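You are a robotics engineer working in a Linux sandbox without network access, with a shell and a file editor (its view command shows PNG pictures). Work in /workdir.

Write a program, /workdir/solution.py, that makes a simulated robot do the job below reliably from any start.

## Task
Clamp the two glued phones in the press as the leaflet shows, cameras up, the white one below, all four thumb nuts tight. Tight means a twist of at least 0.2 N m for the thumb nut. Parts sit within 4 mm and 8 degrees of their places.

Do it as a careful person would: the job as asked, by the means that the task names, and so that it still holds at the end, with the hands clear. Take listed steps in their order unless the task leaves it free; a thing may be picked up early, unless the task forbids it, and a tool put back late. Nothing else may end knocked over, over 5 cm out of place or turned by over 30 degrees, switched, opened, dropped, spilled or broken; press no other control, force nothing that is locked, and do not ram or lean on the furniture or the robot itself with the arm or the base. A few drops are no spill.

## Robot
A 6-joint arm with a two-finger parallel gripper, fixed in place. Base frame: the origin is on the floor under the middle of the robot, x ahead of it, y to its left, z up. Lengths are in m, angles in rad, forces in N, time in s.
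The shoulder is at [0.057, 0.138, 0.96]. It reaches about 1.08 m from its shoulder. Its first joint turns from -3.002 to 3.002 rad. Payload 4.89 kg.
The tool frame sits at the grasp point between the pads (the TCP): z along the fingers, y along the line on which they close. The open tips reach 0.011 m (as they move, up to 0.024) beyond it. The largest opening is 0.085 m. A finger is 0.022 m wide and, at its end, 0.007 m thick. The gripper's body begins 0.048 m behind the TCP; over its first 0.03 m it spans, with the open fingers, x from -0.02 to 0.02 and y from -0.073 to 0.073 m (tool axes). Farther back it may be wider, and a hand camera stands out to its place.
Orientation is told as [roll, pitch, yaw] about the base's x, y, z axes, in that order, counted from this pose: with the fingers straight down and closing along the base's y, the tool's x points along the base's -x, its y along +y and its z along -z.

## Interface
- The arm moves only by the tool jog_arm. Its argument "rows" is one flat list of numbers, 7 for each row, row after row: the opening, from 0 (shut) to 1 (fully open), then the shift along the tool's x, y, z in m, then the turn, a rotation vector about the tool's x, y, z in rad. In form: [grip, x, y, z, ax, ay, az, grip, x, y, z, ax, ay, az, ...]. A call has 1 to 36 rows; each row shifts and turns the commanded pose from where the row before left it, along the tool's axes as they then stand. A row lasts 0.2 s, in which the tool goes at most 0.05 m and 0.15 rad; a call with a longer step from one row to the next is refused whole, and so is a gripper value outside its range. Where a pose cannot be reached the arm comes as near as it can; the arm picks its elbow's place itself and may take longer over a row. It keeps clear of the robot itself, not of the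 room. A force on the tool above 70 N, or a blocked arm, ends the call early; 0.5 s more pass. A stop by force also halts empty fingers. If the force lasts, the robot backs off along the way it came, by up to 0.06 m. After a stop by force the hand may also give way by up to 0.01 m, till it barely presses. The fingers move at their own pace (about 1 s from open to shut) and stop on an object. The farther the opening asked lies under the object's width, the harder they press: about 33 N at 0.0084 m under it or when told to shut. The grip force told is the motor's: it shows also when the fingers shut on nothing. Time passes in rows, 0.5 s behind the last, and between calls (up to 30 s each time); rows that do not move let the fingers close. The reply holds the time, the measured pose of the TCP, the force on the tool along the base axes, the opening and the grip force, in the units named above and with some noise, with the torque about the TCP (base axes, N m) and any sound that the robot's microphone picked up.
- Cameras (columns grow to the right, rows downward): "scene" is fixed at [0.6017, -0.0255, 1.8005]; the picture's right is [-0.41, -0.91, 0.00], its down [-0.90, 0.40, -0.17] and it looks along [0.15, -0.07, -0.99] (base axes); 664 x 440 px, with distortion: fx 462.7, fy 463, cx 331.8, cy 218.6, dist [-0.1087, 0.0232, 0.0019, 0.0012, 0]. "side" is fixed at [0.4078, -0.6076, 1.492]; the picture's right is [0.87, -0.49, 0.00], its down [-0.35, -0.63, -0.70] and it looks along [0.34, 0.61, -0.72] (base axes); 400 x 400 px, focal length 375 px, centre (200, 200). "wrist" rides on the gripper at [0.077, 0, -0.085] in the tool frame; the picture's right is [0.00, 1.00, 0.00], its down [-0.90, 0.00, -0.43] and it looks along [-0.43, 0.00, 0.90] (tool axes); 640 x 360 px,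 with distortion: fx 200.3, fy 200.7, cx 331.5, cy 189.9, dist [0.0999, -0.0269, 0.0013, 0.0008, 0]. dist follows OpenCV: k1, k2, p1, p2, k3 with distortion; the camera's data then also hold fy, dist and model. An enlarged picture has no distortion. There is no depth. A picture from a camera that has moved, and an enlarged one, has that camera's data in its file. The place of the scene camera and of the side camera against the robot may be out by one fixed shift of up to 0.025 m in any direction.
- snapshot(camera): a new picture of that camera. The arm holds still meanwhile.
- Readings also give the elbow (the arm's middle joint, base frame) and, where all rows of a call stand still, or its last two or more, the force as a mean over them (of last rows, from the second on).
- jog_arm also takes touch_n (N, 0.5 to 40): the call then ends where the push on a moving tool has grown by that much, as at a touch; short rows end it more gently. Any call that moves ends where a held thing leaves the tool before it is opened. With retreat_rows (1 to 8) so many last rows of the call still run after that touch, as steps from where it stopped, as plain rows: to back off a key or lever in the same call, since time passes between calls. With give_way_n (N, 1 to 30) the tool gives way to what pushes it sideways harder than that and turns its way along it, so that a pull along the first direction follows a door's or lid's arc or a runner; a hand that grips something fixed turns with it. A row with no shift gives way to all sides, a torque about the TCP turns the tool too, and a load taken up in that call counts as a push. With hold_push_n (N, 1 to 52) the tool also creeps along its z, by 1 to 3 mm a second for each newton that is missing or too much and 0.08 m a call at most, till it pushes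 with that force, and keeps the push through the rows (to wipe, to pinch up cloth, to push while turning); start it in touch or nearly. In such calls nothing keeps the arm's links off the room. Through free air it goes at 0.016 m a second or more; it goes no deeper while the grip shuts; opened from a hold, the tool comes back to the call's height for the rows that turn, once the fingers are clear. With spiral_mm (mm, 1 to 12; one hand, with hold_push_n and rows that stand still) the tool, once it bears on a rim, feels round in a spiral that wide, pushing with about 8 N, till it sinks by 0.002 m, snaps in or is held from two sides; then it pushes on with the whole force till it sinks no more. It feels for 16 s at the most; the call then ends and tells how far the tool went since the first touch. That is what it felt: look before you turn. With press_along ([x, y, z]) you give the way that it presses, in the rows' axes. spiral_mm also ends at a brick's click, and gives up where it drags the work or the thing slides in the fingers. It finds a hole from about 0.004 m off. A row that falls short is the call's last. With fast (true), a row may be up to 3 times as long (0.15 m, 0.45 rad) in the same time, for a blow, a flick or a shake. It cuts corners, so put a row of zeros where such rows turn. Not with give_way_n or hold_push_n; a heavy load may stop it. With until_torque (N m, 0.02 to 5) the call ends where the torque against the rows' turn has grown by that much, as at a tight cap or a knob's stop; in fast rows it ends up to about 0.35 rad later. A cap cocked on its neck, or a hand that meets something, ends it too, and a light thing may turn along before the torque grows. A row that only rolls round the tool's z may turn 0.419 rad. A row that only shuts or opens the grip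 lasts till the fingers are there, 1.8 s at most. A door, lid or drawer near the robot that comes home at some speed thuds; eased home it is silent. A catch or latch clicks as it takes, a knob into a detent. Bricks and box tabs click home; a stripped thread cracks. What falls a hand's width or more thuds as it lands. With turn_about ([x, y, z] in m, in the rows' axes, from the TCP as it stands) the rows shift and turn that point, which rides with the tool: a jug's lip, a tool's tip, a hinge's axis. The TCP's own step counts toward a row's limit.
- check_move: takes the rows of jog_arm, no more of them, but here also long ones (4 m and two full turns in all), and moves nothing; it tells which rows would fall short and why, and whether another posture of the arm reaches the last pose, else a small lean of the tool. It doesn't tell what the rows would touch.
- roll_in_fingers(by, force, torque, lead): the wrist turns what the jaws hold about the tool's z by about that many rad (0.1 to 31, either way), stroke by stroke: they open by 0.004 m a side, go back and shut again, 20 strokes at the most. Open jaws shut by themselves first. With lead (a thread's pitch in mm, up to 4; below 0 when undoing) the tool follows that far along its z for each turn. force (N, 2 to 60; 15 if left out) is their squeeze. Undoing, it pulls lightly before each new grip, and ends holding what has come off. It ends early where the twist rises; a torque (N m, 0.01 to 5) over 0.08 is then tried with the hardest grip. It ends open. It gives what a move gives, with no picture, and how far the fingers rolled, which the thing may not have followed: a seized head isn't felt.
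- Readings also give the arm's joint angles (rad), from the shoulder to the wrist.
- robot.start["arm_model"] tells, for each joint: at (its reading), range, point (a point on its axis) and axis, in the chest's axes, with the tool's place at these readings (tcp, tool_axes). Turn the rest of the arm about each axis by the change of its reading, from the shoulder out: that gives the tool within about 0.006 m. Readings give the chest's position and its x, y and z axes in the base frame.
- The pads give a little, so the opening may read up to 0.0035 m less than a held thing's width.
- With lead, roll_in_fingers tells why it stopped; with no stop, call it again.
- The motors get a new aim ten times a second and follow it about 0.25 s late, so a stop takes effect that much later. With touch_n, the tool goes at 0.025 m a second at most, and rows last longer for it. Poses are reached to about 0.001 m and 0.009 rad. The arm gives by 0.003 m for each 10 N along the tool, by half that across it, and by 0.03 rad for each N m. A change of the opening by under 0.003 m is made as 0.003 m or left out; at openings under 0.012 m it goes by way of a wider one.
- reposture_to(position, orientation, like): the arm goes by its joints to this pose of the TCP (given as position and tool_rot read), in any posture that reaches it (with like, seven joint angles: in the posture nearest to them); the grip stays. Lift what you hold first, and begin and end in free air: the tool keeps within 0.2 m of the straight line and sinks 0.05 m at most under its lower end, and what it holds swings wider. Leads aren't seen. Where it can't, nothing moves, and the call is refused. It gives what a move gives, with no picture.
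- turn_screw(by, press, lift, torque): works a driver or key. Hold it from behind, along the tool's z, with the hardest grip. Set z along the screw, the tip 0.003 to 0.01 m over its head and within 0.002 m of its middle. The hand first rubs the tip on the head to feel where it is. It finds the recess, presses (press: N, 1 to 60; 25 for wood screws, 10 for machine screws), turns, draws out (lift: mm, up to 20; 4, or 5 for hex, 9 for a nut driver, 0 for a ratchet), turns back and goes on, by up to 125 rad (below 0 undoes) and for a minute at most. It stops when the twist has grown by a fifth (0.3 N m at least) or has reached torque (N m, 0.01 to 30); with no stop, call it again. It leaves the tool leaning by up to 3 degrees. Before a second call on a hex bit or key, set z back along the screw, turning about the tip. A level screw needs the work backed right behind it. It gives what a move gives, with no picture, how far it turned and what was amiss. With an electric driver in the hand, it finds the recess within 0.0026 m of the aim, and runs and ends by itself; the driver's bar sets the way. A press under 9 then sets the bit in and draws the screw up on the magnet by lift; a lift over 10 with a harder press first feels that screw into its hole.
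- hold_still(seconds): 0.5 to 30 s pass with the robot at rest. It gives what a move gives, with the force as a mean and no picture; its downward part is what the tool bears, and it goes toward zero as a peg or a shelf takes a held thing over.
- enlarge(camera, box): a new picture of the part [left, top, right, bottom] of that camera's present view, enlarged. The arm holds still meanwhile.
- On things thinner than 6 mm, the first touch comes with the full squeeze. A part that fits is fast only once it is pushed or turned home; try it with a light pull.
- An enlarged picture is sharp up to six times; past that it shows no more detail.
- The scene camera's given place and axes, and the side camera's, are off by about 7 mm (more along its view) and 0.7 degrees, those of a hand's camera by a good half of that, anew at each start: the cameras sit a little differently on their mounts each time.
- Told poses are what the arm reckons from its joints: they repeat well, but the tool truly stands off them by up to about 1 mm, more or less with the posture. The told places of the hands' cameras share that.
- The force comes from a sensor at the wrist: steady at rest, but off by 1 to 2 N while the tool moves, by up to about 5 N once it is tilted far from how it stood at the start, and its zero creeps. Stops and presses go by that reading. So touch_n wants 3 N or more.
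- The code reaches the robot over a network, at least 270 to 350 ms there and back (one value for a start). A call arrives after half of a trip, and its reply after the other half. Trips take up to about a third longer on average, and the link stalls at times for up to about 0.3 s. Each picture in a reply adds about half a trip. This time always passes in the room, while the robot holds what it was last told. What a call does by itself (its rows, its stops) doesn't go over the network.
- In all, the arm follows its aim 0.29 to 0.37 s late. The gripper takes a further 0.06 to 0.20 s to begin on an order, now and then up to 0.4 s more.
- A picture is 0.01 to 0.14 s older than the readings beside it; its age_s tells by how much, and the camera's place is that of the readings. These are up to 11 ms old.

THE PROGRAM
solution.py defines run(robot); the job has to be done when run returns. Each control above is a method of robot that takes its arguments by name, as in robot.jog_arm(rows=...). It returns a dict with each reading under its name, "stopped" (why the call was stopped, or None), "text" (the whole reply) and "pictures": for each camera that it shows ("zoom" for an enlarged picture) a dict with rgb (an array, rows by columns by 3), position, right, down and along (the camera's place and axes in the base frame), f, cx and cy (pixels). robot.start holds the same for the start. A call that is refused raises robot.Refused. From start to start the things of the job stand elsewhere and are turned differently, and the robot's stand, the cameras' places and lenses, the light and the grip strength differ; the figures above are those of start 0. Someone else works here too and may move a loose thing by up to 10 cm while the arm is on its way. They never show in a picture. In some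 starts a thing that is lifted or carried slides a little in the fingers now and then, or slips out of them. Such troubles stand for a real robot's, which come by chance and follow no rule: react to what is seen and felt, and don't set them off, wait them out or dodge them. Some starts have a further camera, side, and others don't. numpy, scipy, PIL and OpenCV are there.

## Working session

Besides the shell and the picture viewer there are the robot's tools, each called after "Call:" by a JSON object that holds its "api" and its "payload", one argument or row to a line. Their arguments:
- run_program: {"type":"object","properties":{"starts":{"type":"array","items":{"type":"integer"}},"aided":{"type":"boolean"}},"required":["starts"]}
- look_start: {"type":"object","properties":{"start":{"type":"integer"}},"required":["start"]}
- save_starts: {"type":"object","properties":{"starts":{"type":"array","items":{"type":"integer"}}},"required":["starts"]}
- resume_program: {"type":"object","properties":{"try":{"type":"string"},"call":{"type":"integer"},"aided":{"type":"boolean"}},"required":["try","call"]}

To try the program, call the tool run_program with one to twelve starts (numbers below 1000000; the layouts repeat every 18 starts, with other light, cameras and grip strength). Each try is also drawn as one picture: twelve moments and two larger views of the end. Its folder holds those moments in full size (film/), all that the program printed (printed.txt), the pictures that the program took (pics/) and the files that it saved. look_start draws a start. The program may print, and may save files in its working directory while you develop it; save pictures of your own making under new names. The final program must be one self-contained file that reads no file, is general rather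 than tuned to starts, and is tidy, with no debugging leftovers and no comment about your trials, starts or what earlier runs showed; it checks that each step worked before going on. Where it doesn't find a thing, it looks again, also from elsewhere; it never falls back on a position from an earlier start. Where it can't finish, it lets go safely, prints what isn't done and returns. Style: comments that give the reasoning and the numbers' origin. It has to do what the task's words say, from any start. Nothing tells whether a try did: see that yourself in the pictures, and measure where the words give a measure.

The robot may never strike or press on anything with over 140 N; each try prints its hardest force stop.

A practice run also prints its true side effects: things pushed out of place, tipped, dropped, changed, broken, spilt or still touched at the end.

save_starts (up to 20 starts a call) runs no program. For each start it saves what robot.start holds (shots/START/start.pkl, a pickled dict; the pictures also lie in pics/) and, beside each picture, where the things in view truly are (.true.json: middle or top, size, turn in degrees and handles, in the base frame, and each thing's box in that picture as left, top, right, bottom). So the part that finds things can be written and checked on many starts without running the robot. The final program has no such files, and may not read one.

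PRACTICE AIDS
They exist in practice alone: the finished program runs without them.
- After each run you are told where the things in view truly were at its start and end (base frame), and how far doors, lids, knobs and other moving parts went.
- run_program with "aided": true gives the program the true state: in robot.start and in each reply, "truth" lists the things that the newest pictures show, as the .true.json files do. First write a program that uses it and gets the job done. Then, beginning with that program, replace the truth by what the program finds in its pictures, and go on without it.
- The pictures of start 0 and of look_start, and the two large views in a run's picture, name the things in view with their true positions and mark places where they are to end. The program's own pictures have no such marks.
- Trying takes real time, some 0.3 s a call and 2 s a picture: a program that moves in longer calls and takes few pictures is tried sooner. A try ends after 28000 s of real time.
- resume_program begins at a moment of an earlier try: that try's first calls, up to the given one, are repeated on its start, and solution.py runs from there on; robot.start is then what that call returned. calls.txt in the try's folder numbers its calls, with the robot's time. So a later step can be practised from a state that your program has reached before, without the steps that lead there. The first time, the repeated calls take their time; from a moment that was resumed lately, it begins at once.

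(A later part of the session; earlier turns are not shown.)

Call:
{"api": "run_program", "payload": {
  "starts": [54,55,56,57,58,59,60,61,62,63,64,65]
}}

```text
start 54: the program ran to its end; ended at 1206 s after 456 calls; force stops 0; side effects: none; picture: runs/021_start54/film.png
truly, at the start (base frame, m): silicone pad middle [0.687, 0.254, 0.734], turned 86.0 degrees; glued phone middle [0.688, -0.105, 0.735], turned 82.0 degrees; silicone pad middle [0.792, 0.148, 0.734], turned -90.0 degrees; glued phone middle [0.746, -0.265, 0.735], turned -107.0 degrees; silicone pad middle [0.893, 0.294, 0.734], turned 10.0 degrees; press plate middle [0.94, -0.259, 0.746], turned -59.0 degrees; stop pin middle [0.945, 0.195, 0.761], turned -90.0 degrees; stop pin middle [0.945, 0.155, 0.761], turned -90.0 degrees; buffer sleeve middle [1.078, 0.204, 0.737], turned 178.0 degrees; buffer sleeve middle [0.623, -0.308, 0.737], turned -13.0 degrees; buffer sleeve middle [0.913, 0.099, 0.737], turned -9.0 degrees; buffer sleeve middle [0.712, 0.008, 0.737], turned -59.0 degrees; thumb nut middle [0.643, 0.057, 0.737], turned -98.0 degrees; thumb nut middle [0.625, 0.0, 0.737], turned 107.0 degrees; thumb nut middle [0.925, -0.037, 0.737], turned 130.0 degrees; thumb nut middle [0.661, -0.242, 0.737], turned -171.0 degrees
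truly, at the end (base frame, m): silicone pad middle [0.838, -0.028, 0.752], turned 90.0 degrees; glued phone middle [0.838, -0.03, 0.76], turned -91.0 degrees; silicone pad middle [0.839, -0.029, 0.769], turned -90.0 degrees; glued phone middle [0.838, -0.029, 0.778], turned -91.0 degrees; silicone pad middle [0.838, -0.029, 0.787], turned -91.0 degrees; press plate middle [0.84, -0.029, 0.807], turned -90.0 degrees; stop pin middle [0.838, -0.099, 0.763], turned -90.0 degrees; stop pin middle [0.839, 0.041, 0.763], turned -89.0 degrees; buffer sleeve middle [0.805, -0.076, 0.806], turned 154.0 degrees; buffer sleeve middle [0.872, -0.077, 0.805], turned 15.0 degrees; buffer sleeve middle [0.872, 0.018, 0.805], turned -23.0 degrees; buffer sleeve middle [0.806, 0.019, 0.806], turned -66.0 degrees; thumb nut middle [0.805, 0.019, 0.82], turned 42.0 degrees; thumb nut middle [0.872, -0.077, 0.82], turned -115.0 degrees; thumb nut middle [0.805, -0.077, 0.82], turned -148.0 degrees; thumb nut middle [0.872, 0.019, 0.82], turned -171.0 degrees
The phones are clamped and all four nuts are tight.
real 2638 sim 1206

start 55: the program ran to its end; ended at 1259 s after 447 calls; force stops 0; side effects: none; picture: runs/021_start55/film.png
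truly, at the start (base frame, m): silicone pad middle [0.611, 0.192, 0.734], turned 180.0 degrees; glued phone middle [0.624, -0.224, 0.735], turned -94.0 degrees; silicone pad middle [0.727, 0.151, 0.734], turned -93.0 degrees; glued phone middle [0.72, -0.251, 0.735], turned 97.0 degrees; silicone pad middle [0.737, 0.325, 0.734], turned -172.0 degrees; press plate middle [0.851, -0.264, 0.746], turned -69.0 degrees; stop pin middle [0.895, 0.195, 0.761], turned -90.0 degrees; stop pin middle [0.895, 0.155, 0.761], turned -90.0 degrees; buffer sleeve middle [0.822, 0.132, 0.737], turned 92.0 degrees; buffer sleeve middle [0.582, -0.072, 0.737], turned -141.0 degrees; buffer sleeve middle [0.864, 0.099, 0.737], turned 16.0 degrees; buffer sleeve middle [0.644, 0.122, 0.737], turned 96.0 degrees; thumb nut middle [0.652, -0.009, 0.737], turned 46.0 degrees; thumb nut middle [0.581, 0.27, 0.737], turned 10.0 degrees; thumb nut middle [0.583, 0.066, 0.737], turned -137.0 degrees; thumb nut middle [0.686, -0.115, 0.737], turned -90.0 degrees
truly, at the end (base frame, m): silicone pad middle [0.789, -0.029, 0.752], turned 90.0 degrees; glued phone middle [0.789, -0.029, 0.76], turned -90.0 degrees; silicone pad middle [0.789, -0.029, 0.769], turned -90.0 degrees; glued phone middle [0.79, -0.028, 0.778], turned -90.0 degrees; silicone pad middle [0.79, -0.029, 0.787], turned 90.0 degrees; press plate middle [0.79, -0.028, 0.807], turned -91.0 degrees; stop pin middle [0.789, -0.099, 0.763], turned -100.0 degrees; stop pin middle [0.789, 0.042, 0.763], turned -100.0 degrees; buffer sleeve middle [0.823, 0.019, 0.805], turned 81.0 degrees; buffer sleeve middle [0.823, -0.077, 0.806], turned -134.0 degrees; buffer sleeve middle [0.756, -0.076, 0.806], turned 7.0 degrees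; buffer sleeve middle [0.756, 0.019, 0.806], turned 83.0 degrees; thumb nut middle [0.823, 0.019, 0.82], turned -20.0 degrees; thumb nut middle [0.756, 0.019, 0.82], turned 52.0 degrees; thumb nut middle [0.823, -0.077, 0.82], turned 21.0 degrees; thumb nut middle [0.756, -0.077, 0.82], turned 52.0 degrees
The phones are clamped and all four nuts are tight.
real 2854 sim 1259

start 56: the program ran to its end; ended at 1215 s after 480 calls; force stops 0; side effects: none; picture: runs/021_start56/film.png
truly, at the start (base frame, m): silicone pad middle [0.585, 0.188, 0.734], turned -96.0 degrees; glued phone middle [0.586, -0.179, 0.735], turned -91.0 degrees; silicone pad middle [0.677, 0.196, 0.734], turned -86.0 degrees; glued phone middle [0.674, -0.182, 0.735], turned -101.0 degrees; silicone pad middle [0.734, 0.395, 0.734], turned 0.0 degrees; press plate middle [0.797, -0.226, 0.746], turned -112.0 degrees; stop pin middle [0.845, 0.245, 0.761], turned -90.0 degrees; stop pin middle [0.845, 0.205, 0.761], turned -90.0 degrees; buffer sleeve middle [0.765, 0.225, 0.737], turned -153.0 degrees; buffer sleeve middle [0.748, 0.172, 0.737], turned 53.0 degrees; buffer sleeve middle [0.525, 0.059, 0.737], turned -28.0 degrees; buffer sleeve middle [0.643, 0.06, 0.737], turned -16.0 degrees; thumb nut middle [0.618, -0.014, 0.737], turned 86.0 degrees; thumb nut middle [0.55, -0.05, 0.737], turned -31.0 degrees; thumb nut middle [0.517, -0.116, 0.737], turned 130.0 degrees; thumb nut middle [0.845, -0.076, 0.737], turned -109.0 degrees
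truly, at the end (base frame, m): silicone pad middle [0.737, 0.021, 0.752], turned -90.0 degrees; glued phone middle [0.739, 0.022, 0.76], turned -90.0 degrees; silicone pad middle [0.738, 0.022, 0.769], turned -90.0 degrees; glued phone middle [0.738, 0.02, 0.778], turned -91.0 degrees; silicone pad middle [0.738, 0.021, 0.787], turned -90.0 degrees; press plate middle [0.739, 0.02, 0.807], turned -90.0 degrees; stop pin middle [0.739, -0.05, 0.763], turned -101.0 degrees; stop pin middle [0.739, 0.091, 0.763], turned -91.0 degrees; buffer sleeve middle [0.705, -0.027, 0.806], turned 172.0 degrees; buffer sleeve middle [0.772, 0.069, 0.805], turned 36.0 degrees; buffer sleeve middle [0.772, -0.027, 0.805], turned -29.0 degrees; buffer sleeve middle [0.705, 0.069, 0.806], turned -27.0 degrees; thumb nut middle [0.772, 0.068, 0.82], turned -17.0 degrees; thumb nut middle [0.705, 0.068, 0.82], turned -131.0 degrees; thumb nut middle [0.772, -0.028, 0.82], turned -179.0 degrees; thumb nut middle [0.705, -0.028, 0.82], turned -19.0 degrees
The phones are clamped and all four nuts are tight.
real 2729 sim 1215

start 57: the program ran to its end; ended at 1251 s after 490 calls; force stops 0; side effects: none; picture: runs/021_start57/film.png
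truly, at the start (base frame, m): silicone pad middle [0.62, 0.109, 0.734], turned -77.0 degrees; glued phone middle [0.615, -0.415, 0.735], turned -97.0 degrees; silicone pad middle [0.712, 0.037, 0.734], turned -85.0 degrees; glued phone middle [0.718, -0.393, 0.735], turned -84.0 degrees; silicone pad middle [0.916, 0.161, 0.734], turned -9.0 degrees; press plate middle [0.848, -0.423, 0.746], turned 29.0 degrees; stop pin middle [0.895, 0.045, 0.761], turned -90.0 degrees; stop pin middle [0.895, 0.005, 0.761], turned -90.0 degrees; buffer sleeve middle [0.563, -0.319, 0.737], turned -37.0 degrees; buffer sleeve middle [0.693, -0.068, 0.737], turned -88.0 degrees; buffer sleeve middle [0.824, 0.034, 0.737], turned 28.0 degrees; buffer sleeve middle [0.918, -0.3, 0.737], turned 7.0 degrees; thumb nut middle [0.641, -0.002, 0.737], turned -97.0 degrees; thumb nut middle [0.687, -0.17, 0.737], turned -154.0 degrees; thumb nut middle [0.587, -0.176, 0.737], turned -78.0 degrees; thumb nut middle [0.677, -0.278, 0.737], turned 117.0 degrees
truly, at the end (base frame, m): silicone pad middle [0.791, -0.179, 0.751], turned -89.0 degrees; glued phone middle [0.79, -0.178, 0.76], turned -91.0 degrees; silicone pad middle [0.791, -0.178, 0.769], turned -89.0 degrees; glued phone middle [0.791, -0.18, 0.778], turned -89.0 degrees; silicone pad middle [0.791, -0.179, 0.786], turned -89.0 degrees; press plate middle [0.791, -0.179, 0.806], turned 91.0 degrees; stop pin middle [0.791, -0.25, 0.763], turned -101.0 degrees; stop pin middle [0.789, -0.109, 0.763], turned -100.0 degrees; buffer sleeve middle [0.824, -0.227, 0.805], turned -20.0 degrees; buffer sleeve middle [0.756, -0.131, 0.805], turned -117.0 degrees; buffer sleeve middle [0.822, -0.131, 0.805], turned 23.0 degrees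; buffer sleeve middle [0.757, -0.227, 0.805], turned 22.0 degrees; thumb nut middle [0.756, -0.132, 0.82], turned -124.0 degrees; thumb nut middle [0.823, -0.131, 0.82], turned -155.0 degrees; thumb nut middle [0.824, -0.227, 0.82], turned 96.0 degrees; thumb nut middle [0.757, -0.228, 0.82], turned -126.0 degrees
The phones are clamped and all four nuts are tight.
real 2812 sim 1251

start 58: the program ran to its end; ended at 1607 s after 645 calls; force stops 0; side effects: none; picture: runs/021_start58/film.png
truly, at the start (base frame, m): silicone pad middle [0.494, -0.423, 0.734], turned 116.0 degrees; glued phone middle [0.231, -0.626, 0.735], turned -131.0 degrees; silicone pad middle [0.61, -0.331, 0.734], turned -108.0 degrees; glued phone middle [0.311, -0.693, 0.735], turned -141.0 degrees; silicone pad middle [0.686, -0.485, 0.734], turned -140.0 degrees; press plate middle [0.35, -0.808, 0.746], turned -123.0 degrees; stop pin middle [0.735, -0.53, 0.761], turned -135.0 degrees; stop pin middle [0.707, -0.559, 0.761], turned -135.0 degrees; buffer sleeve middle [0.395, -0.6, 0.737], turned 58.0 degrees; buffer sleeve middle [0.339, -0.457, 0.737], turned -126.0 degrees; buffer sleeve middle [0.398, -0.886, 0.737], turned -2.0 degrees; buffer sleeve middle [0.134, -0.684, 0.737], turned -60.0 degrees; thumb nut middle [0.596, -0.465, 0.737], turned 150.0 degrees; thumb nut middle [0.377, -0.538, 0.737], turned -100.0 degrees; thumb nut middle [0.519, -0.756, 0.737], turned 104.0 degrees; thumb nut middle [0.406, -0.487, 0.737], turned -23.0 degrees
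truly, at the end (base frame, m): silicone pad middle [0.503, -0.615, 0.752], turned 44.0 degrees; glued phone middle [0.504, -0.615, 0.76], turned -136.0 degrees; silicone pad middle [0.504, -0.616, 0.769], turned -136.0 degrees; glued phone middle [0.504, -0.615, 0.778], turned -136.0 degrees; silicone pad middle [0.504, -0.616, 0.787], turned -136.0 degrees; press plate middle [0.504, -0.615, 0.807], turned -136.0 degrees; stop pin middle [0.453, -0.664, 0.763], turned -147.0 degrees; stop pin middle [0.554, -0.566, 0.763], turned -146.0 degrees; buffer sleeve middle [0.562, -0.606, 0.806], turned 80.0 degrees; buffer sleeve middle [0.493, -0.672, 0.806], turned -122.0 degrees; buffer sleeve middle [0.447, -0.625, 0.806], turned 19.0 degrees; buffer sleeve middle [0.515, -0.557, 0.806], turned -30.0 degrees; thumb nut middle [0.562, -0.606, 0.82], turned 81.0 degrees; thumb nut middle [0.515, -0.558, 0.82], turned 82.0 degrees; thumb nut middle [0.446, -0.625, 0.82], turned -152.0 degrees; thumb nut middle [0.493, -0.673, 0.82], turned 68.0 degrees
The phones are clamped and all four nuts are tight.
real 3275 sim 1607

start 59: the program ran to its end; ended at 1216 s after 468 calls; force stops 0; side effects: none; picture: runs/021_start59/film.png
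truly, at the start (base frame, m): silicone pad middle [0.612, 0.097, 0.734], turned -108.0 degrees; glued phone middle [0.599, -0.304, 0.735], turned -65.0 degrees; silicone pad middle [0.722, 0.075, 0.734], turned -84.0 degrees; glued phone middle [0.705, -0.337, 0.735], turned -89.0 degrees; silicone pad middle [0.831, 0.099, 0.734], turned -90.0 degrees; press plate middle [0.848, -0.341, 0.746], turned -98.0 degrees; stop pin middle [0.895, 0.095, 0.761], turned -90.0 degrees; stop pin middle [0.895, 0.055, 0.761], turned -90.0 degrees; buffer sleeve middle [0.755, 0.219, 0.737], turned -90.0 degrees; buffer sleeve middle [0.888, -0.161, 0.737], turned -121.0 degrees; buffer sleeve middle [0.669, -0.177, 0.737], turned -10.0 degrees; buffer sleeve middle [0.694, -0.223, 0.737], turned 11.0 degrees; thumb nut middle [0.699, -0.136, 0.737], turned -88.0 degrees; thumb nut middle [0.647, -0.063, 0.737], turned -124.0 degrees; thumb nut middle [0.587, -0.142, 0.737], turned 40.0 degrees; thumb nut middle [0.901, -0.219, 0.737], turned 28.0 degrees
truly, at the end (base frame, m): silicone pad middle [0.788, -0.128, 0.752], turned -90.0 degrees; glued phone middle [0.79, -0.128, 0.76], turned -91.0 degrees; silicone pad middle [0.789, -0.128, 0.769], turned -90.0 degrees; glued phone middle [0.789, -0.128, 0.778], turned -90.0 degrees; silicone pad middle [0.789, -0.128, 0.787], turned -90.0 degrees; press plate middle [0.789, -0.129, 0.807], turned -91.0 degrees; stop pin middle [0.789, -0.199, 0.763], turned -90.0 degrees; stop pin middle [0.789, -0.058, 0.763], turned -102.0 degrees; buffer sleeve middle [0.823, -0.082, 0.805], turned -127.0 degrees; buffer sleeve middle [0.756, -0.177, 0.806], turned -108.0 degrees; buffer sleeve middle [0.823, -0.178, 0.805], turned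 -2.0 degrees; buffer sleeve middle [0.756, -0.081, 0.806], turned 15.0 degrees; thumb nut middle [0.823, -0.082, 0.82], turned -78.0 degrees; thumb nut middle [0.756, -0.081, 0.82], turned 122.0 degrees; thumb nut middle [0.823, -0.178, 0.82], turned 63.0 degrees; thumb nut middle [0.756, -0.177, 0.82], turned 93.0 degrees
The phones are clamped and all four nuts are tight.
real 2739 sim 1216

start 60: the program ran to its end; ended at 1248 s after 480 calls; force stops 0; side effects: none; picture: runs/021_start60/film.png
truly, at the start (base frame, m): silicone pad middle [0.556, 0.214, 0.734], turned -57.0 degrees; glued phone middle [0.563, -0.27, 0.735], turned -55.0 degrees; silicone pad middle [0.717, 0.283, 0.734], turned 4.0 degrees; glued phone middle [0.68, -0.205, 0.735], turned -95.0 degrees; silicone pad middle [0.973, 0.25, 0.734], turned 100.0 degrees; press plate middle [0.804, -0.232, 0.746], turned -116.0 degrees; stop pin middle [0.845, 0.195, 0.761], turned -90.0 degrees; stop pin middle [0.845, 0.155, 0.761], turned -90.0 degrees; buffer sleeve middle [0.689, 0.145, 0.737], turned 19.0 degrees; buffer sleeve middle [0.764, 0.091, 0.737], turned 145.0 degrees; buffer sleeve middle [0.567, -0.076, 0.737], turned -54.0 degrees; buffer sleeve middle [0.652, -0.339, 0.737], turned 96.0 degrees; thumb nut middle [0.57, 0.014, 0.737], turned 131.0 degrees; thumb nut middle [0.644, 0.097, 0.737], turned -134.0 degrees; thumb nut middle [0.664, 0.199, 0.737], turned -98.0 degrees; thumb nut middle [0.614, -0.094, 0.737], turned 164.0 degrees
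truly, at the end (base frame, m): silicone pad middle [0.74, -0.03, 0.751], turned -90.0 degrees; glued phone middle [0.74, -0.031, 0.76], turned -90.0 degrees; silicone pad middle [0.739, -0.03, 0.769], turned -91.0 degrees; glued phone middle [0.74, -0.029, 0.778], turned -91.0 degrees; silicone pad middle [0.74, -0.03, 0.787], turned 90.0 degrees; press plate middle [0.74, -0.03, 0.806], turned -90.0 degrees; stop pin middle [0.739, -0.1, 0.763], turned -90.0 degrees; stop pin middle [0.74, 0.04, 0.763], turned -77.0 degrees; buffer sleeve middle [0.706, 0.019, 0.805], turned 10.0 degrees; buffer sleeve middle [0.706, -0.077, 0.806], turned 130.0 degrees; buffer sleeve middle [0.773, -0.077, 0.805], turned -44.0 degrees; buffer sleeve middle [0.773, 0.018, 0.805], turned 123.0 degrees; thumb nut middle [0.773, -0.078, 0.82], turned -101.0 degrees; thumb nut middle [0.773, 0.018, 0.82], turned 110.0 degrees; thumb nut middle [0.706, -0.078, 0.82], turned 21.0 degrees; thumb nut middle [0.706, 0.018, 0.82], turned 43.0 degrees
The phones are clamped and all four nuts are tight.
real 2664 sim 1247

start 61: the program ran to its end; ended at 1347 s after 499 calls; force stops 0; side effects: none; picture: runs/021_start61/film.png
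truly, at the start (base frame, m): silicone pad middle [0.649, 0.269, 0.734], turned -91.0 degrees; glued phone middle [0.61, -0.251, 0.735], turned -2.0 degrees; silicone pad middle [0.728, 0.267, 0.734], turned -87.0 degrees; glued phone middle [0.73, -0.164, 0.735], turned -93.0 degrees; silicone pad middle [0.811, 0.265, 0.734], turned -84.0 degrees; press plate middle [0.85, -0.239, 0.746], turned -1.0 degrees; stop pin middle [0.895, 0.245, 0.761], turned -90.0 degrees; stop pin middle [0.895, 0.205, 0.761], turned -90.0 degrees; buffer sleeve middle [0.894, -0.016, 0.737], turned -78.0 degrees; buffer sleeve middle [0.655, -0.083, 0.737], turned 18.0 degrees; buffer sleeve middle [0.894, 0.152, 0.737], turned -69.0 degrees; buffer sleeve middle [0.559, -0.166, 0.737], turned -90.0 degrees; thumb nut middle [0.665, 0.02, 0.737], turned 23.0 degrees; thumb nut middle [0.799, 0.15, 0.737], turned -44.0 degrees; thumb nut middle [0.591, -0.074, 0.737], turned -164.0 degrees; thumb nut middle [0.825, -0.12, 0.737], turned -145.0 degrees
truly, at the end (base frame, m): silicone pad middle [0.789, 0.02, 0.752], turned -90.0 degrees; glued phone middle [0.791, 0.02, 0.76], turned -90.0 degrees; silicone pad middle [0.791, 0.02, 0.769], turned -90.0 degrees; glued phone middle [0.791, 0.019, 0.778], turned -90.0 degrees; silicone pad middle [0.79, 0.021, 0.787], turned -90.0 degrees; press plate middle [0.791, 0.02, 0.807], turned 90.0 degrees; stop pin middle [0.79, -0.05, 0.763], turned -90.0 degrees; stop pin middle [0.79, 0.09, 0.763], turned -90.0 degrees; buffer sleeve middle [0.824, 0.069, 0.805], turned -63.0 degrees; buffer sleeve middle [0.757, 0.069, 0.806], turned 32.0 degrees; buffer sleeve middle [0.757, -0.027, 0.806], turned -96.0 degrees; buffer sleeve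 middle [0.824, -0.028, 0.805], turned -68.0 degrees; thumb nut middle [0.757, 0.068, 0.82], turned -168.0 degrees; thumb nut middle [0.824, 0.068, 0.82], turned 8.0 degrees; thumb nut middle [0.824, -0.028, 0.82], turned 19.0 degrees; thumb nut middle [0.757, -0.028, 0.82], turned 140.0 degrees
The phones are clamped and all four nuts are tight.
real 2710 sim 1347

start 62: the program ran to its end; ended at 1501 s after 572 calls; force stops 0; side effects: none; picture: runs/021_start62/film.png
truly, at the start (base frame, m): silicone pad middle [0.663, 0.301, 0.734], turned -50.0 degrees; glued phone middle [0.514, -0.233, 0.735], turned -107.0 degrees; silicone pad middle [0.868, 0.296, 0.734], turned 72.0 degrees; glued phone middle [0.622, -0.235, 0.735], turned -91.0 degrees; silicone pad middle [0.565, 0.061, 0.734], turned 81.0 degrees; press plate middle [0.743, -0.224, 0.746], turned -120.0 degrees; stop pin middle [0.795, 0.195, 0.761], turned -90.0 degrees; stop pin middle [0.795, 0.155, 0.761], turned -90.0 degrees; buffer sleeve middle [0.656, 0.117, 0.737], turned -95.0 degrees; buffer sleeve middle [0.594, -0.126, 0.737], turned -100.0 degrees; buffer sleeve middle [0.762, 0.086, 0.737], turned 96.0 degrees; buffer sleeve middle [0.704, -0.343, 0.737], turned 134.0 degrees; thumb nut middle [0.674, 0.169, 0.737], turned -145.0 degrees; thumb nut middle [0.489, 0.135, 0.737], turned 14.0 degrees; thumb nut middle [0.492, -0.078, 0.737], turned 26.0 degrees; thumb nut middle [0.58, -0.071, 0.737], turned -76.0 degrees
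truly, at the end (base frame, m): silicone pad middle [0.69, -0.03, 0.769], turned -91.0 degrees; glued phone middle [0.689, -0.031, 0.76], turned -90.0 degrees; silicone pad middle [0.69, -0.03, 0.787], turned 90.0 degrees; glued phone middle [0.689, -0.031, 0.778], turned -90.0 degrees; silicone pad middle [0.689, -0.03, 0.751], turned 90.0 degrees; press plate middle [0.69, -0.03, 0.806], turned -90.0 degrees; stop pin middle [0.69, -0.101, 0.763], turned -90.0 degrees; stop pin middle [0.69, 0.04, 0.763], turned -90.0 degrees; buffer sleeve middle [0.656, 0.018, 0.805], turned -104.0 degrees; buffer sleeve middle [0.723, -0.078, 0.805], turned -91.0 degrees; buffer sleeve middle [0.722, 0.018, 0.805], turned 85.0 degrees; buffer sleeve middle [0.656, -0.078, 0.805], turned 147.0 degrees; thumb nut middle [0.656, -0.078, 0.82], turned -55.0 degrees; thumb nut middle [0.656, 0.018, 0.82], turned -11.0 degrees; thumb nut middle [0.723, -0.078, 0.82], turned -30.0 degrees; thumb nut middle [0.723, 0.018, 0.82], turned -86.0 degrees
Not finished: a nut did not come tight. Left to do: tighten 0 x thumb nut.
real 2857 sim 1500

start 63: the program ran to its end; ended at 1252 s after 450 calls; force stops 0; side effects: none; picture: runs/021_start63/film.png
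truly, at the start (base frame, m): silicone pad middle [0.626, 0.199, 0.734], turned -172.0 degrees; glued phone middle [0.592, -0.373, 0.735], turned -87.0 degrees; silicone pad middle [0.67, 0.075, 0.734], turned -88.0 degrees; glued phone middle [0.688, -0.322, 0.735], turned -87.0 degrees; silicone pad middle [0.767, 0.062, 0.734], turned -98.0 degrees; press plate middle [0.803, -0.332, 0.746], turned -2.0 degrees; stop pin middle [0.845, 0.095, 0.761], turned -90.0 degrees; stop pin middle [0.845, 0.055, 0.761], turned -90.0 degrees; buffer sleeve middle [0.545, 0.017, 0.737], turned 30.0 degrees; buffer sleeve middle [0.555, -0.05, 0.737], turned 89.0 degrees; buffer sleeve middle [0.596, 0.013, 0.737], turned -163.0 degrees; buffer sleeve middle [0.608, 0.123, 0.737], turned -112.0 degrees; thumb nut middle [0.596, -0.173, 0.737], turned -25.0 degrees; thumb nut middle [0.592, -0.256, 0.737], turned 22.0 degrees; thumb nut middle [0.616, -0.078, 0.737], turned 52.0 degrees; thumb nut middle [0.523, -0.102, 0.737], turned 122.0 degrees
truly, at the end (base frame, m): silicone pad middle [0.74, -0.13, 0.751], turned 91.0 degrees; glued phone middle [0.74, -0.131, 0.76], turned -90.0 degrees; silicone pad middle [0.74, -0.131, 0.769], turned -89.0 degrees; glued phone middle [0.741, -0.13, 0.778], turned -89.0 degrees; silicone pad middle [0.741, -0.131, 0.786], turned -89.0 degrees; press plate middle [0.741, -0.13, 0.806], turned 91.0 degrees; stop pin middle [0.74, -0.2, 0.763], turned -89.0 degrees; stop pin middle [0.739, -0.06, 0.763], turned -89.0 degrees; buffer sleeve middle [0.774, -0.178, 0.805], turned 20.0 degrees; buffer sleeve middle [0.706, -0.082, 0.805], turned 82.0 degrees; buffer sleeve middle [0.773, -0.082, 0.805], turned -157.0 degrees; buffer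 sleeve middle [0.707, -0.178, 0.805], turned -143.0 degrees; thumb nut middle [0.773, -0.081, 0.82], turned 25.0 degrees; thumb nut middle [0.707, -0.178, 0.82], turned 156.0 degrees; thumb nut middle [0.706, -0.082, 0.82], turned -125.0 degrees; thumb nut middle [0.774, -0.177, 0.82], turned 119.0 degrees
The phones are clamped and all four nuts are tight.
real 2626 sim 1252

start 64: the program ran to its end; ended at 1566 s after 557 calls; force stops 0; side effects: none; picture: runs/021_start64/film.png
truly, at the start (base frame, m): silicone pad middle [0.635, 0.233, 0.734], turned -101.0 degrees; glued phone middle [0.62, -0.289, 0.735], turned 71.0 degrees; silicone pad middle [0.726, 0.164, 0.734], turned -89.0 degrees; glued phone middle [0.714, -0.321, 0.735], turned -91.0 degrees; silicone pad middle [0.813, 0.144, 0.734], turned -88.0 degrees; press plate middle [0.829, -0.307, 0.746], turned 97.0 degrees; stop pin middle [0.895, 0.145, 0.761], turned -90.0 degrees; stop pin middle [0.895, 0.105, 0.761], turned -90.0 degrees; buffer sleeve middle [0.878, -0.112, 0.737], turned 47.0 degrees; buffer sleeve middle [0.604, -0.189, 0.737], turned -84.0 degrees; buffer sleeve middle [0.627, -0.083, 0.737], turned -54.0 degrees; buffer sleeve middle [0.622, -0.026, 0.737], turned -85.0 degrees; thumb nut middle [0.676, -0.03, 0.737], turned -8.0 degrees; thumb nut middle [0.639, 0.128, 0.737], turned -137.0 degrees; thumb nut middle [0.584, 0.114, 0.737], turned -156.0 degrees; thumb nut middle [0.655, -0.137, 0.737], turned 136.0 degrees
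truly, at the end (base frame, m): silicone pad middle [0.79, -0.081, 0.751], turned -90.0 degrees; glued phone middle [0.79, -0.08, 0.76], turned -90.0 degrees; silicone pad middle [0.791, -0.08, 0.769], turned -91.0 degrees; glued phone middle [0.791, -0.079, 0.778], turned -91.0 degrees; silicone pad middle [0.791, -0.08, 0.786], turned -91.0 degrees; press plate middle [0.791, -0.08, 0.806], turned 89.0 degrees; stop pin middle [0.79, -0.151, 0.763], turned -90.0 degrees; stop pin middle [0.79, -0.01, 0.763], turned -100.0 degrees; buffer sleeve middle [0.757, -0.128, 0.805], turned 47.0 degrees; buffer sleeve middle [0.823, -0.033, 0.805], turned -83.0 degrees; buffer sleeve middle [0.756, -0.032, 0.805], turned -35.0 degrees; buffer sleeve middle [0.823, -0.128, 0.805], turned -90.0 degrees; thumb nut middle [0.824, -0.032, 0.82], turned 14.0 degrees; thumb nut middle [0.757, -0.032, 0.82], turned 74.0 degrees; thumb nut middle [0.824, -0.128, 0.82], turned 99.0 degrees; thumb nut middle [0.757, -0.128, 0.82], turned -112.0 degrees
The phones are clamped and all four nuts are tight.
real 3265 sim 1565

start 65: the program ran to its end; ended at 1175 s after 463 calls; force stops 0; side effects: none; picture: runs/021_start65/film.png
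truly, at the start (base frame, m): silicone pad middle [0.512, 0.187, 0.734], turned 100.0 degrees; glued phone middle [0.54, -0.24, 0.735], turned 81.0 degrees; silicone pad middle [0.626, 0.192, 0.734], turned -97.0 degrees; glued phone middle [0.635, -0.232, 0.735], turned -89.0 degrees; silicone pad middle [0.858, 0.31, 0.734], turned -25.0 degrees; press plate middle [0.745, -0.236, 0.746], turned -82.0 degrees; stop pin middle [0.795, 0.195, 0.761], turned -90.0 degrees; stop pin middle [0.795, 0.155, 0.761], turned -90.0 degrees; buffer sleeve middle [0.779, -0.095, 0.737], turned -113.0 degrees; buffer sleeve middle [0.811, -0.024, 0.737], turned -14.0 degrees; buffer sleeve middle [0.772, 0.0, 0.737], turned 102.0 degrees; buffer sleeve middle [0.529, 0.017, 0.737], turned 150.0 degrees; thumb nut middle [0.574, -0.01, 0.737], turned -170.0 degrees; thumb nut middle [0.707, 0.156, 0.737], turned -175.0 degrees; thumb nut middle [0.474, -0.038, 0.737], turned -1.0 degrees; thumb nut middle [0.572, -0.104, 0.737], turned 74.0 degrees
truly, at the end (base frame, m): silicone pad middle [0.691, -0.03, 0.751], turned 90.0 degrees; glued phone middle [0.691, -0.029, 0.76], turned -90.0 degrees; silicone pad middle [0.691, -0.029, 0.769], turned -90.0 degrees; glued phone middle [0.691, -0.029, 0.778], turned -91.0 degrees; silicone pad middle [0.691, -0.029, 0.787], turned -91.0 degrees; press plate middle [0.691, -0.029, 0.806], turned -91.0 degrees; stop pin middle [0.69, -0.1, 0.763], turned -90.0 degrees; stop pin middle [0.691, 0.041, 0.763], turned -90.0 degrees; buffer sleeve middle [0.723, 0.018, 0.805], turned -106.0 degrees; buffer sleeve middle [0.656, -0.077, 0.806], turned -32.0 degrees; buffer sleeve middle [0.656, 0.019, 0.805], turned 106.0 degrees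; buffer sleeve middle [0.723, -0.078, 0.805], turned 132.0 degrees; thumb nut middle [0.657, 0.018, 0.82], turned -70.0 degrees; thumb nut middle [0.657, -0.078, 0.82], turned -61.0 degrees; thumb nut middle [0.724, -0.078, 0.82], turned 75.0 degrees; thumb nut middle [0.724, 0.018, 0.82], turned 68.0 degrees
The phones are clamped and all four nuts are tight.
real 2643 sim 1175
```

```bash
cd /workdir && ls runs | tail -20 && grep " tighten" runs/021_start62/log.txt | cut -c1-260
```

```text
019_start45
019_start46
020_start39
020_start48
020_start49
020_start51
020_start52
020_start53
021_start54
021_start55
021_start56
021_start57
021_start58
021_start59
021_start60
021_start61
021_start62
021_start63
021_start64
021_start65
1237.9 tighten 0.14 2 the twist at the wrist rose to the torque asked for [0.7232, -0.0786, 0.8378] 0.0381
1251.3 tighten 0.0 2 the twist at the wrist rose to the torque asked for [0.7232, -0.0786, 0.8377] 0.0381
1276.7 tighten 1.745 3 the twist at the wrist rose to the torque asked for [0.6564, 0.0176, 0.838] 0.0399
1290.1 tighten 0.0 2 the twist at the wrist rose to the torque asked for [0.6564, 0.0176, 0.838] 0.0381
1322.4 tighten 1.553 3 the twist at the wrist rose to the torque asked for [0.7233, 0.0179, 0.8376] 0.0376
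1336.1 tighten 0.0 2 the twist at the wrist rose to the torque asked for [0.7234, 0.018, 0.8377] 0.0376
1378.3 tighten 1.937 4 the twist at the wrist rose to the torque asked for [0.6565, -0.0789, 0.8378] 0.0396
1392.1 tighten 0.0 2 the twist at the wrist rose to the torque asked for [0.6565, -0.0789, 0.8378] 0.0376
1414.3 tighten 0.436 2 the twist at the wrist rose to the torque asked for [0.7231, -0.0786, 0.8378] 0.0399
1436.0 tighten 0.14 2 the twist at the wrist rose to the torque asked for [0.7233, -0.0781, 0.8378] 0.0376
1450.0 tighten 0.105 2 the twist at the wrist rose to the torque asked for [0.7236, -0.078, 0.8375] 0.0384
1465.8 tighten 0.681 2 the twist at the wrist rose to the torque asked for [0.7234, -0.0779, 0.8375] 0.0399
1479.6 tighten 0.105 2 the twist at the wrist rose to the torque asked for [0.7237, -0.0776, 0.8375] 0.0372
1493.3 tighten 0.105 2 the twist at the wrist rose to the torque asked for [0.724, -0.0776, 0.8377] 0.0396
```

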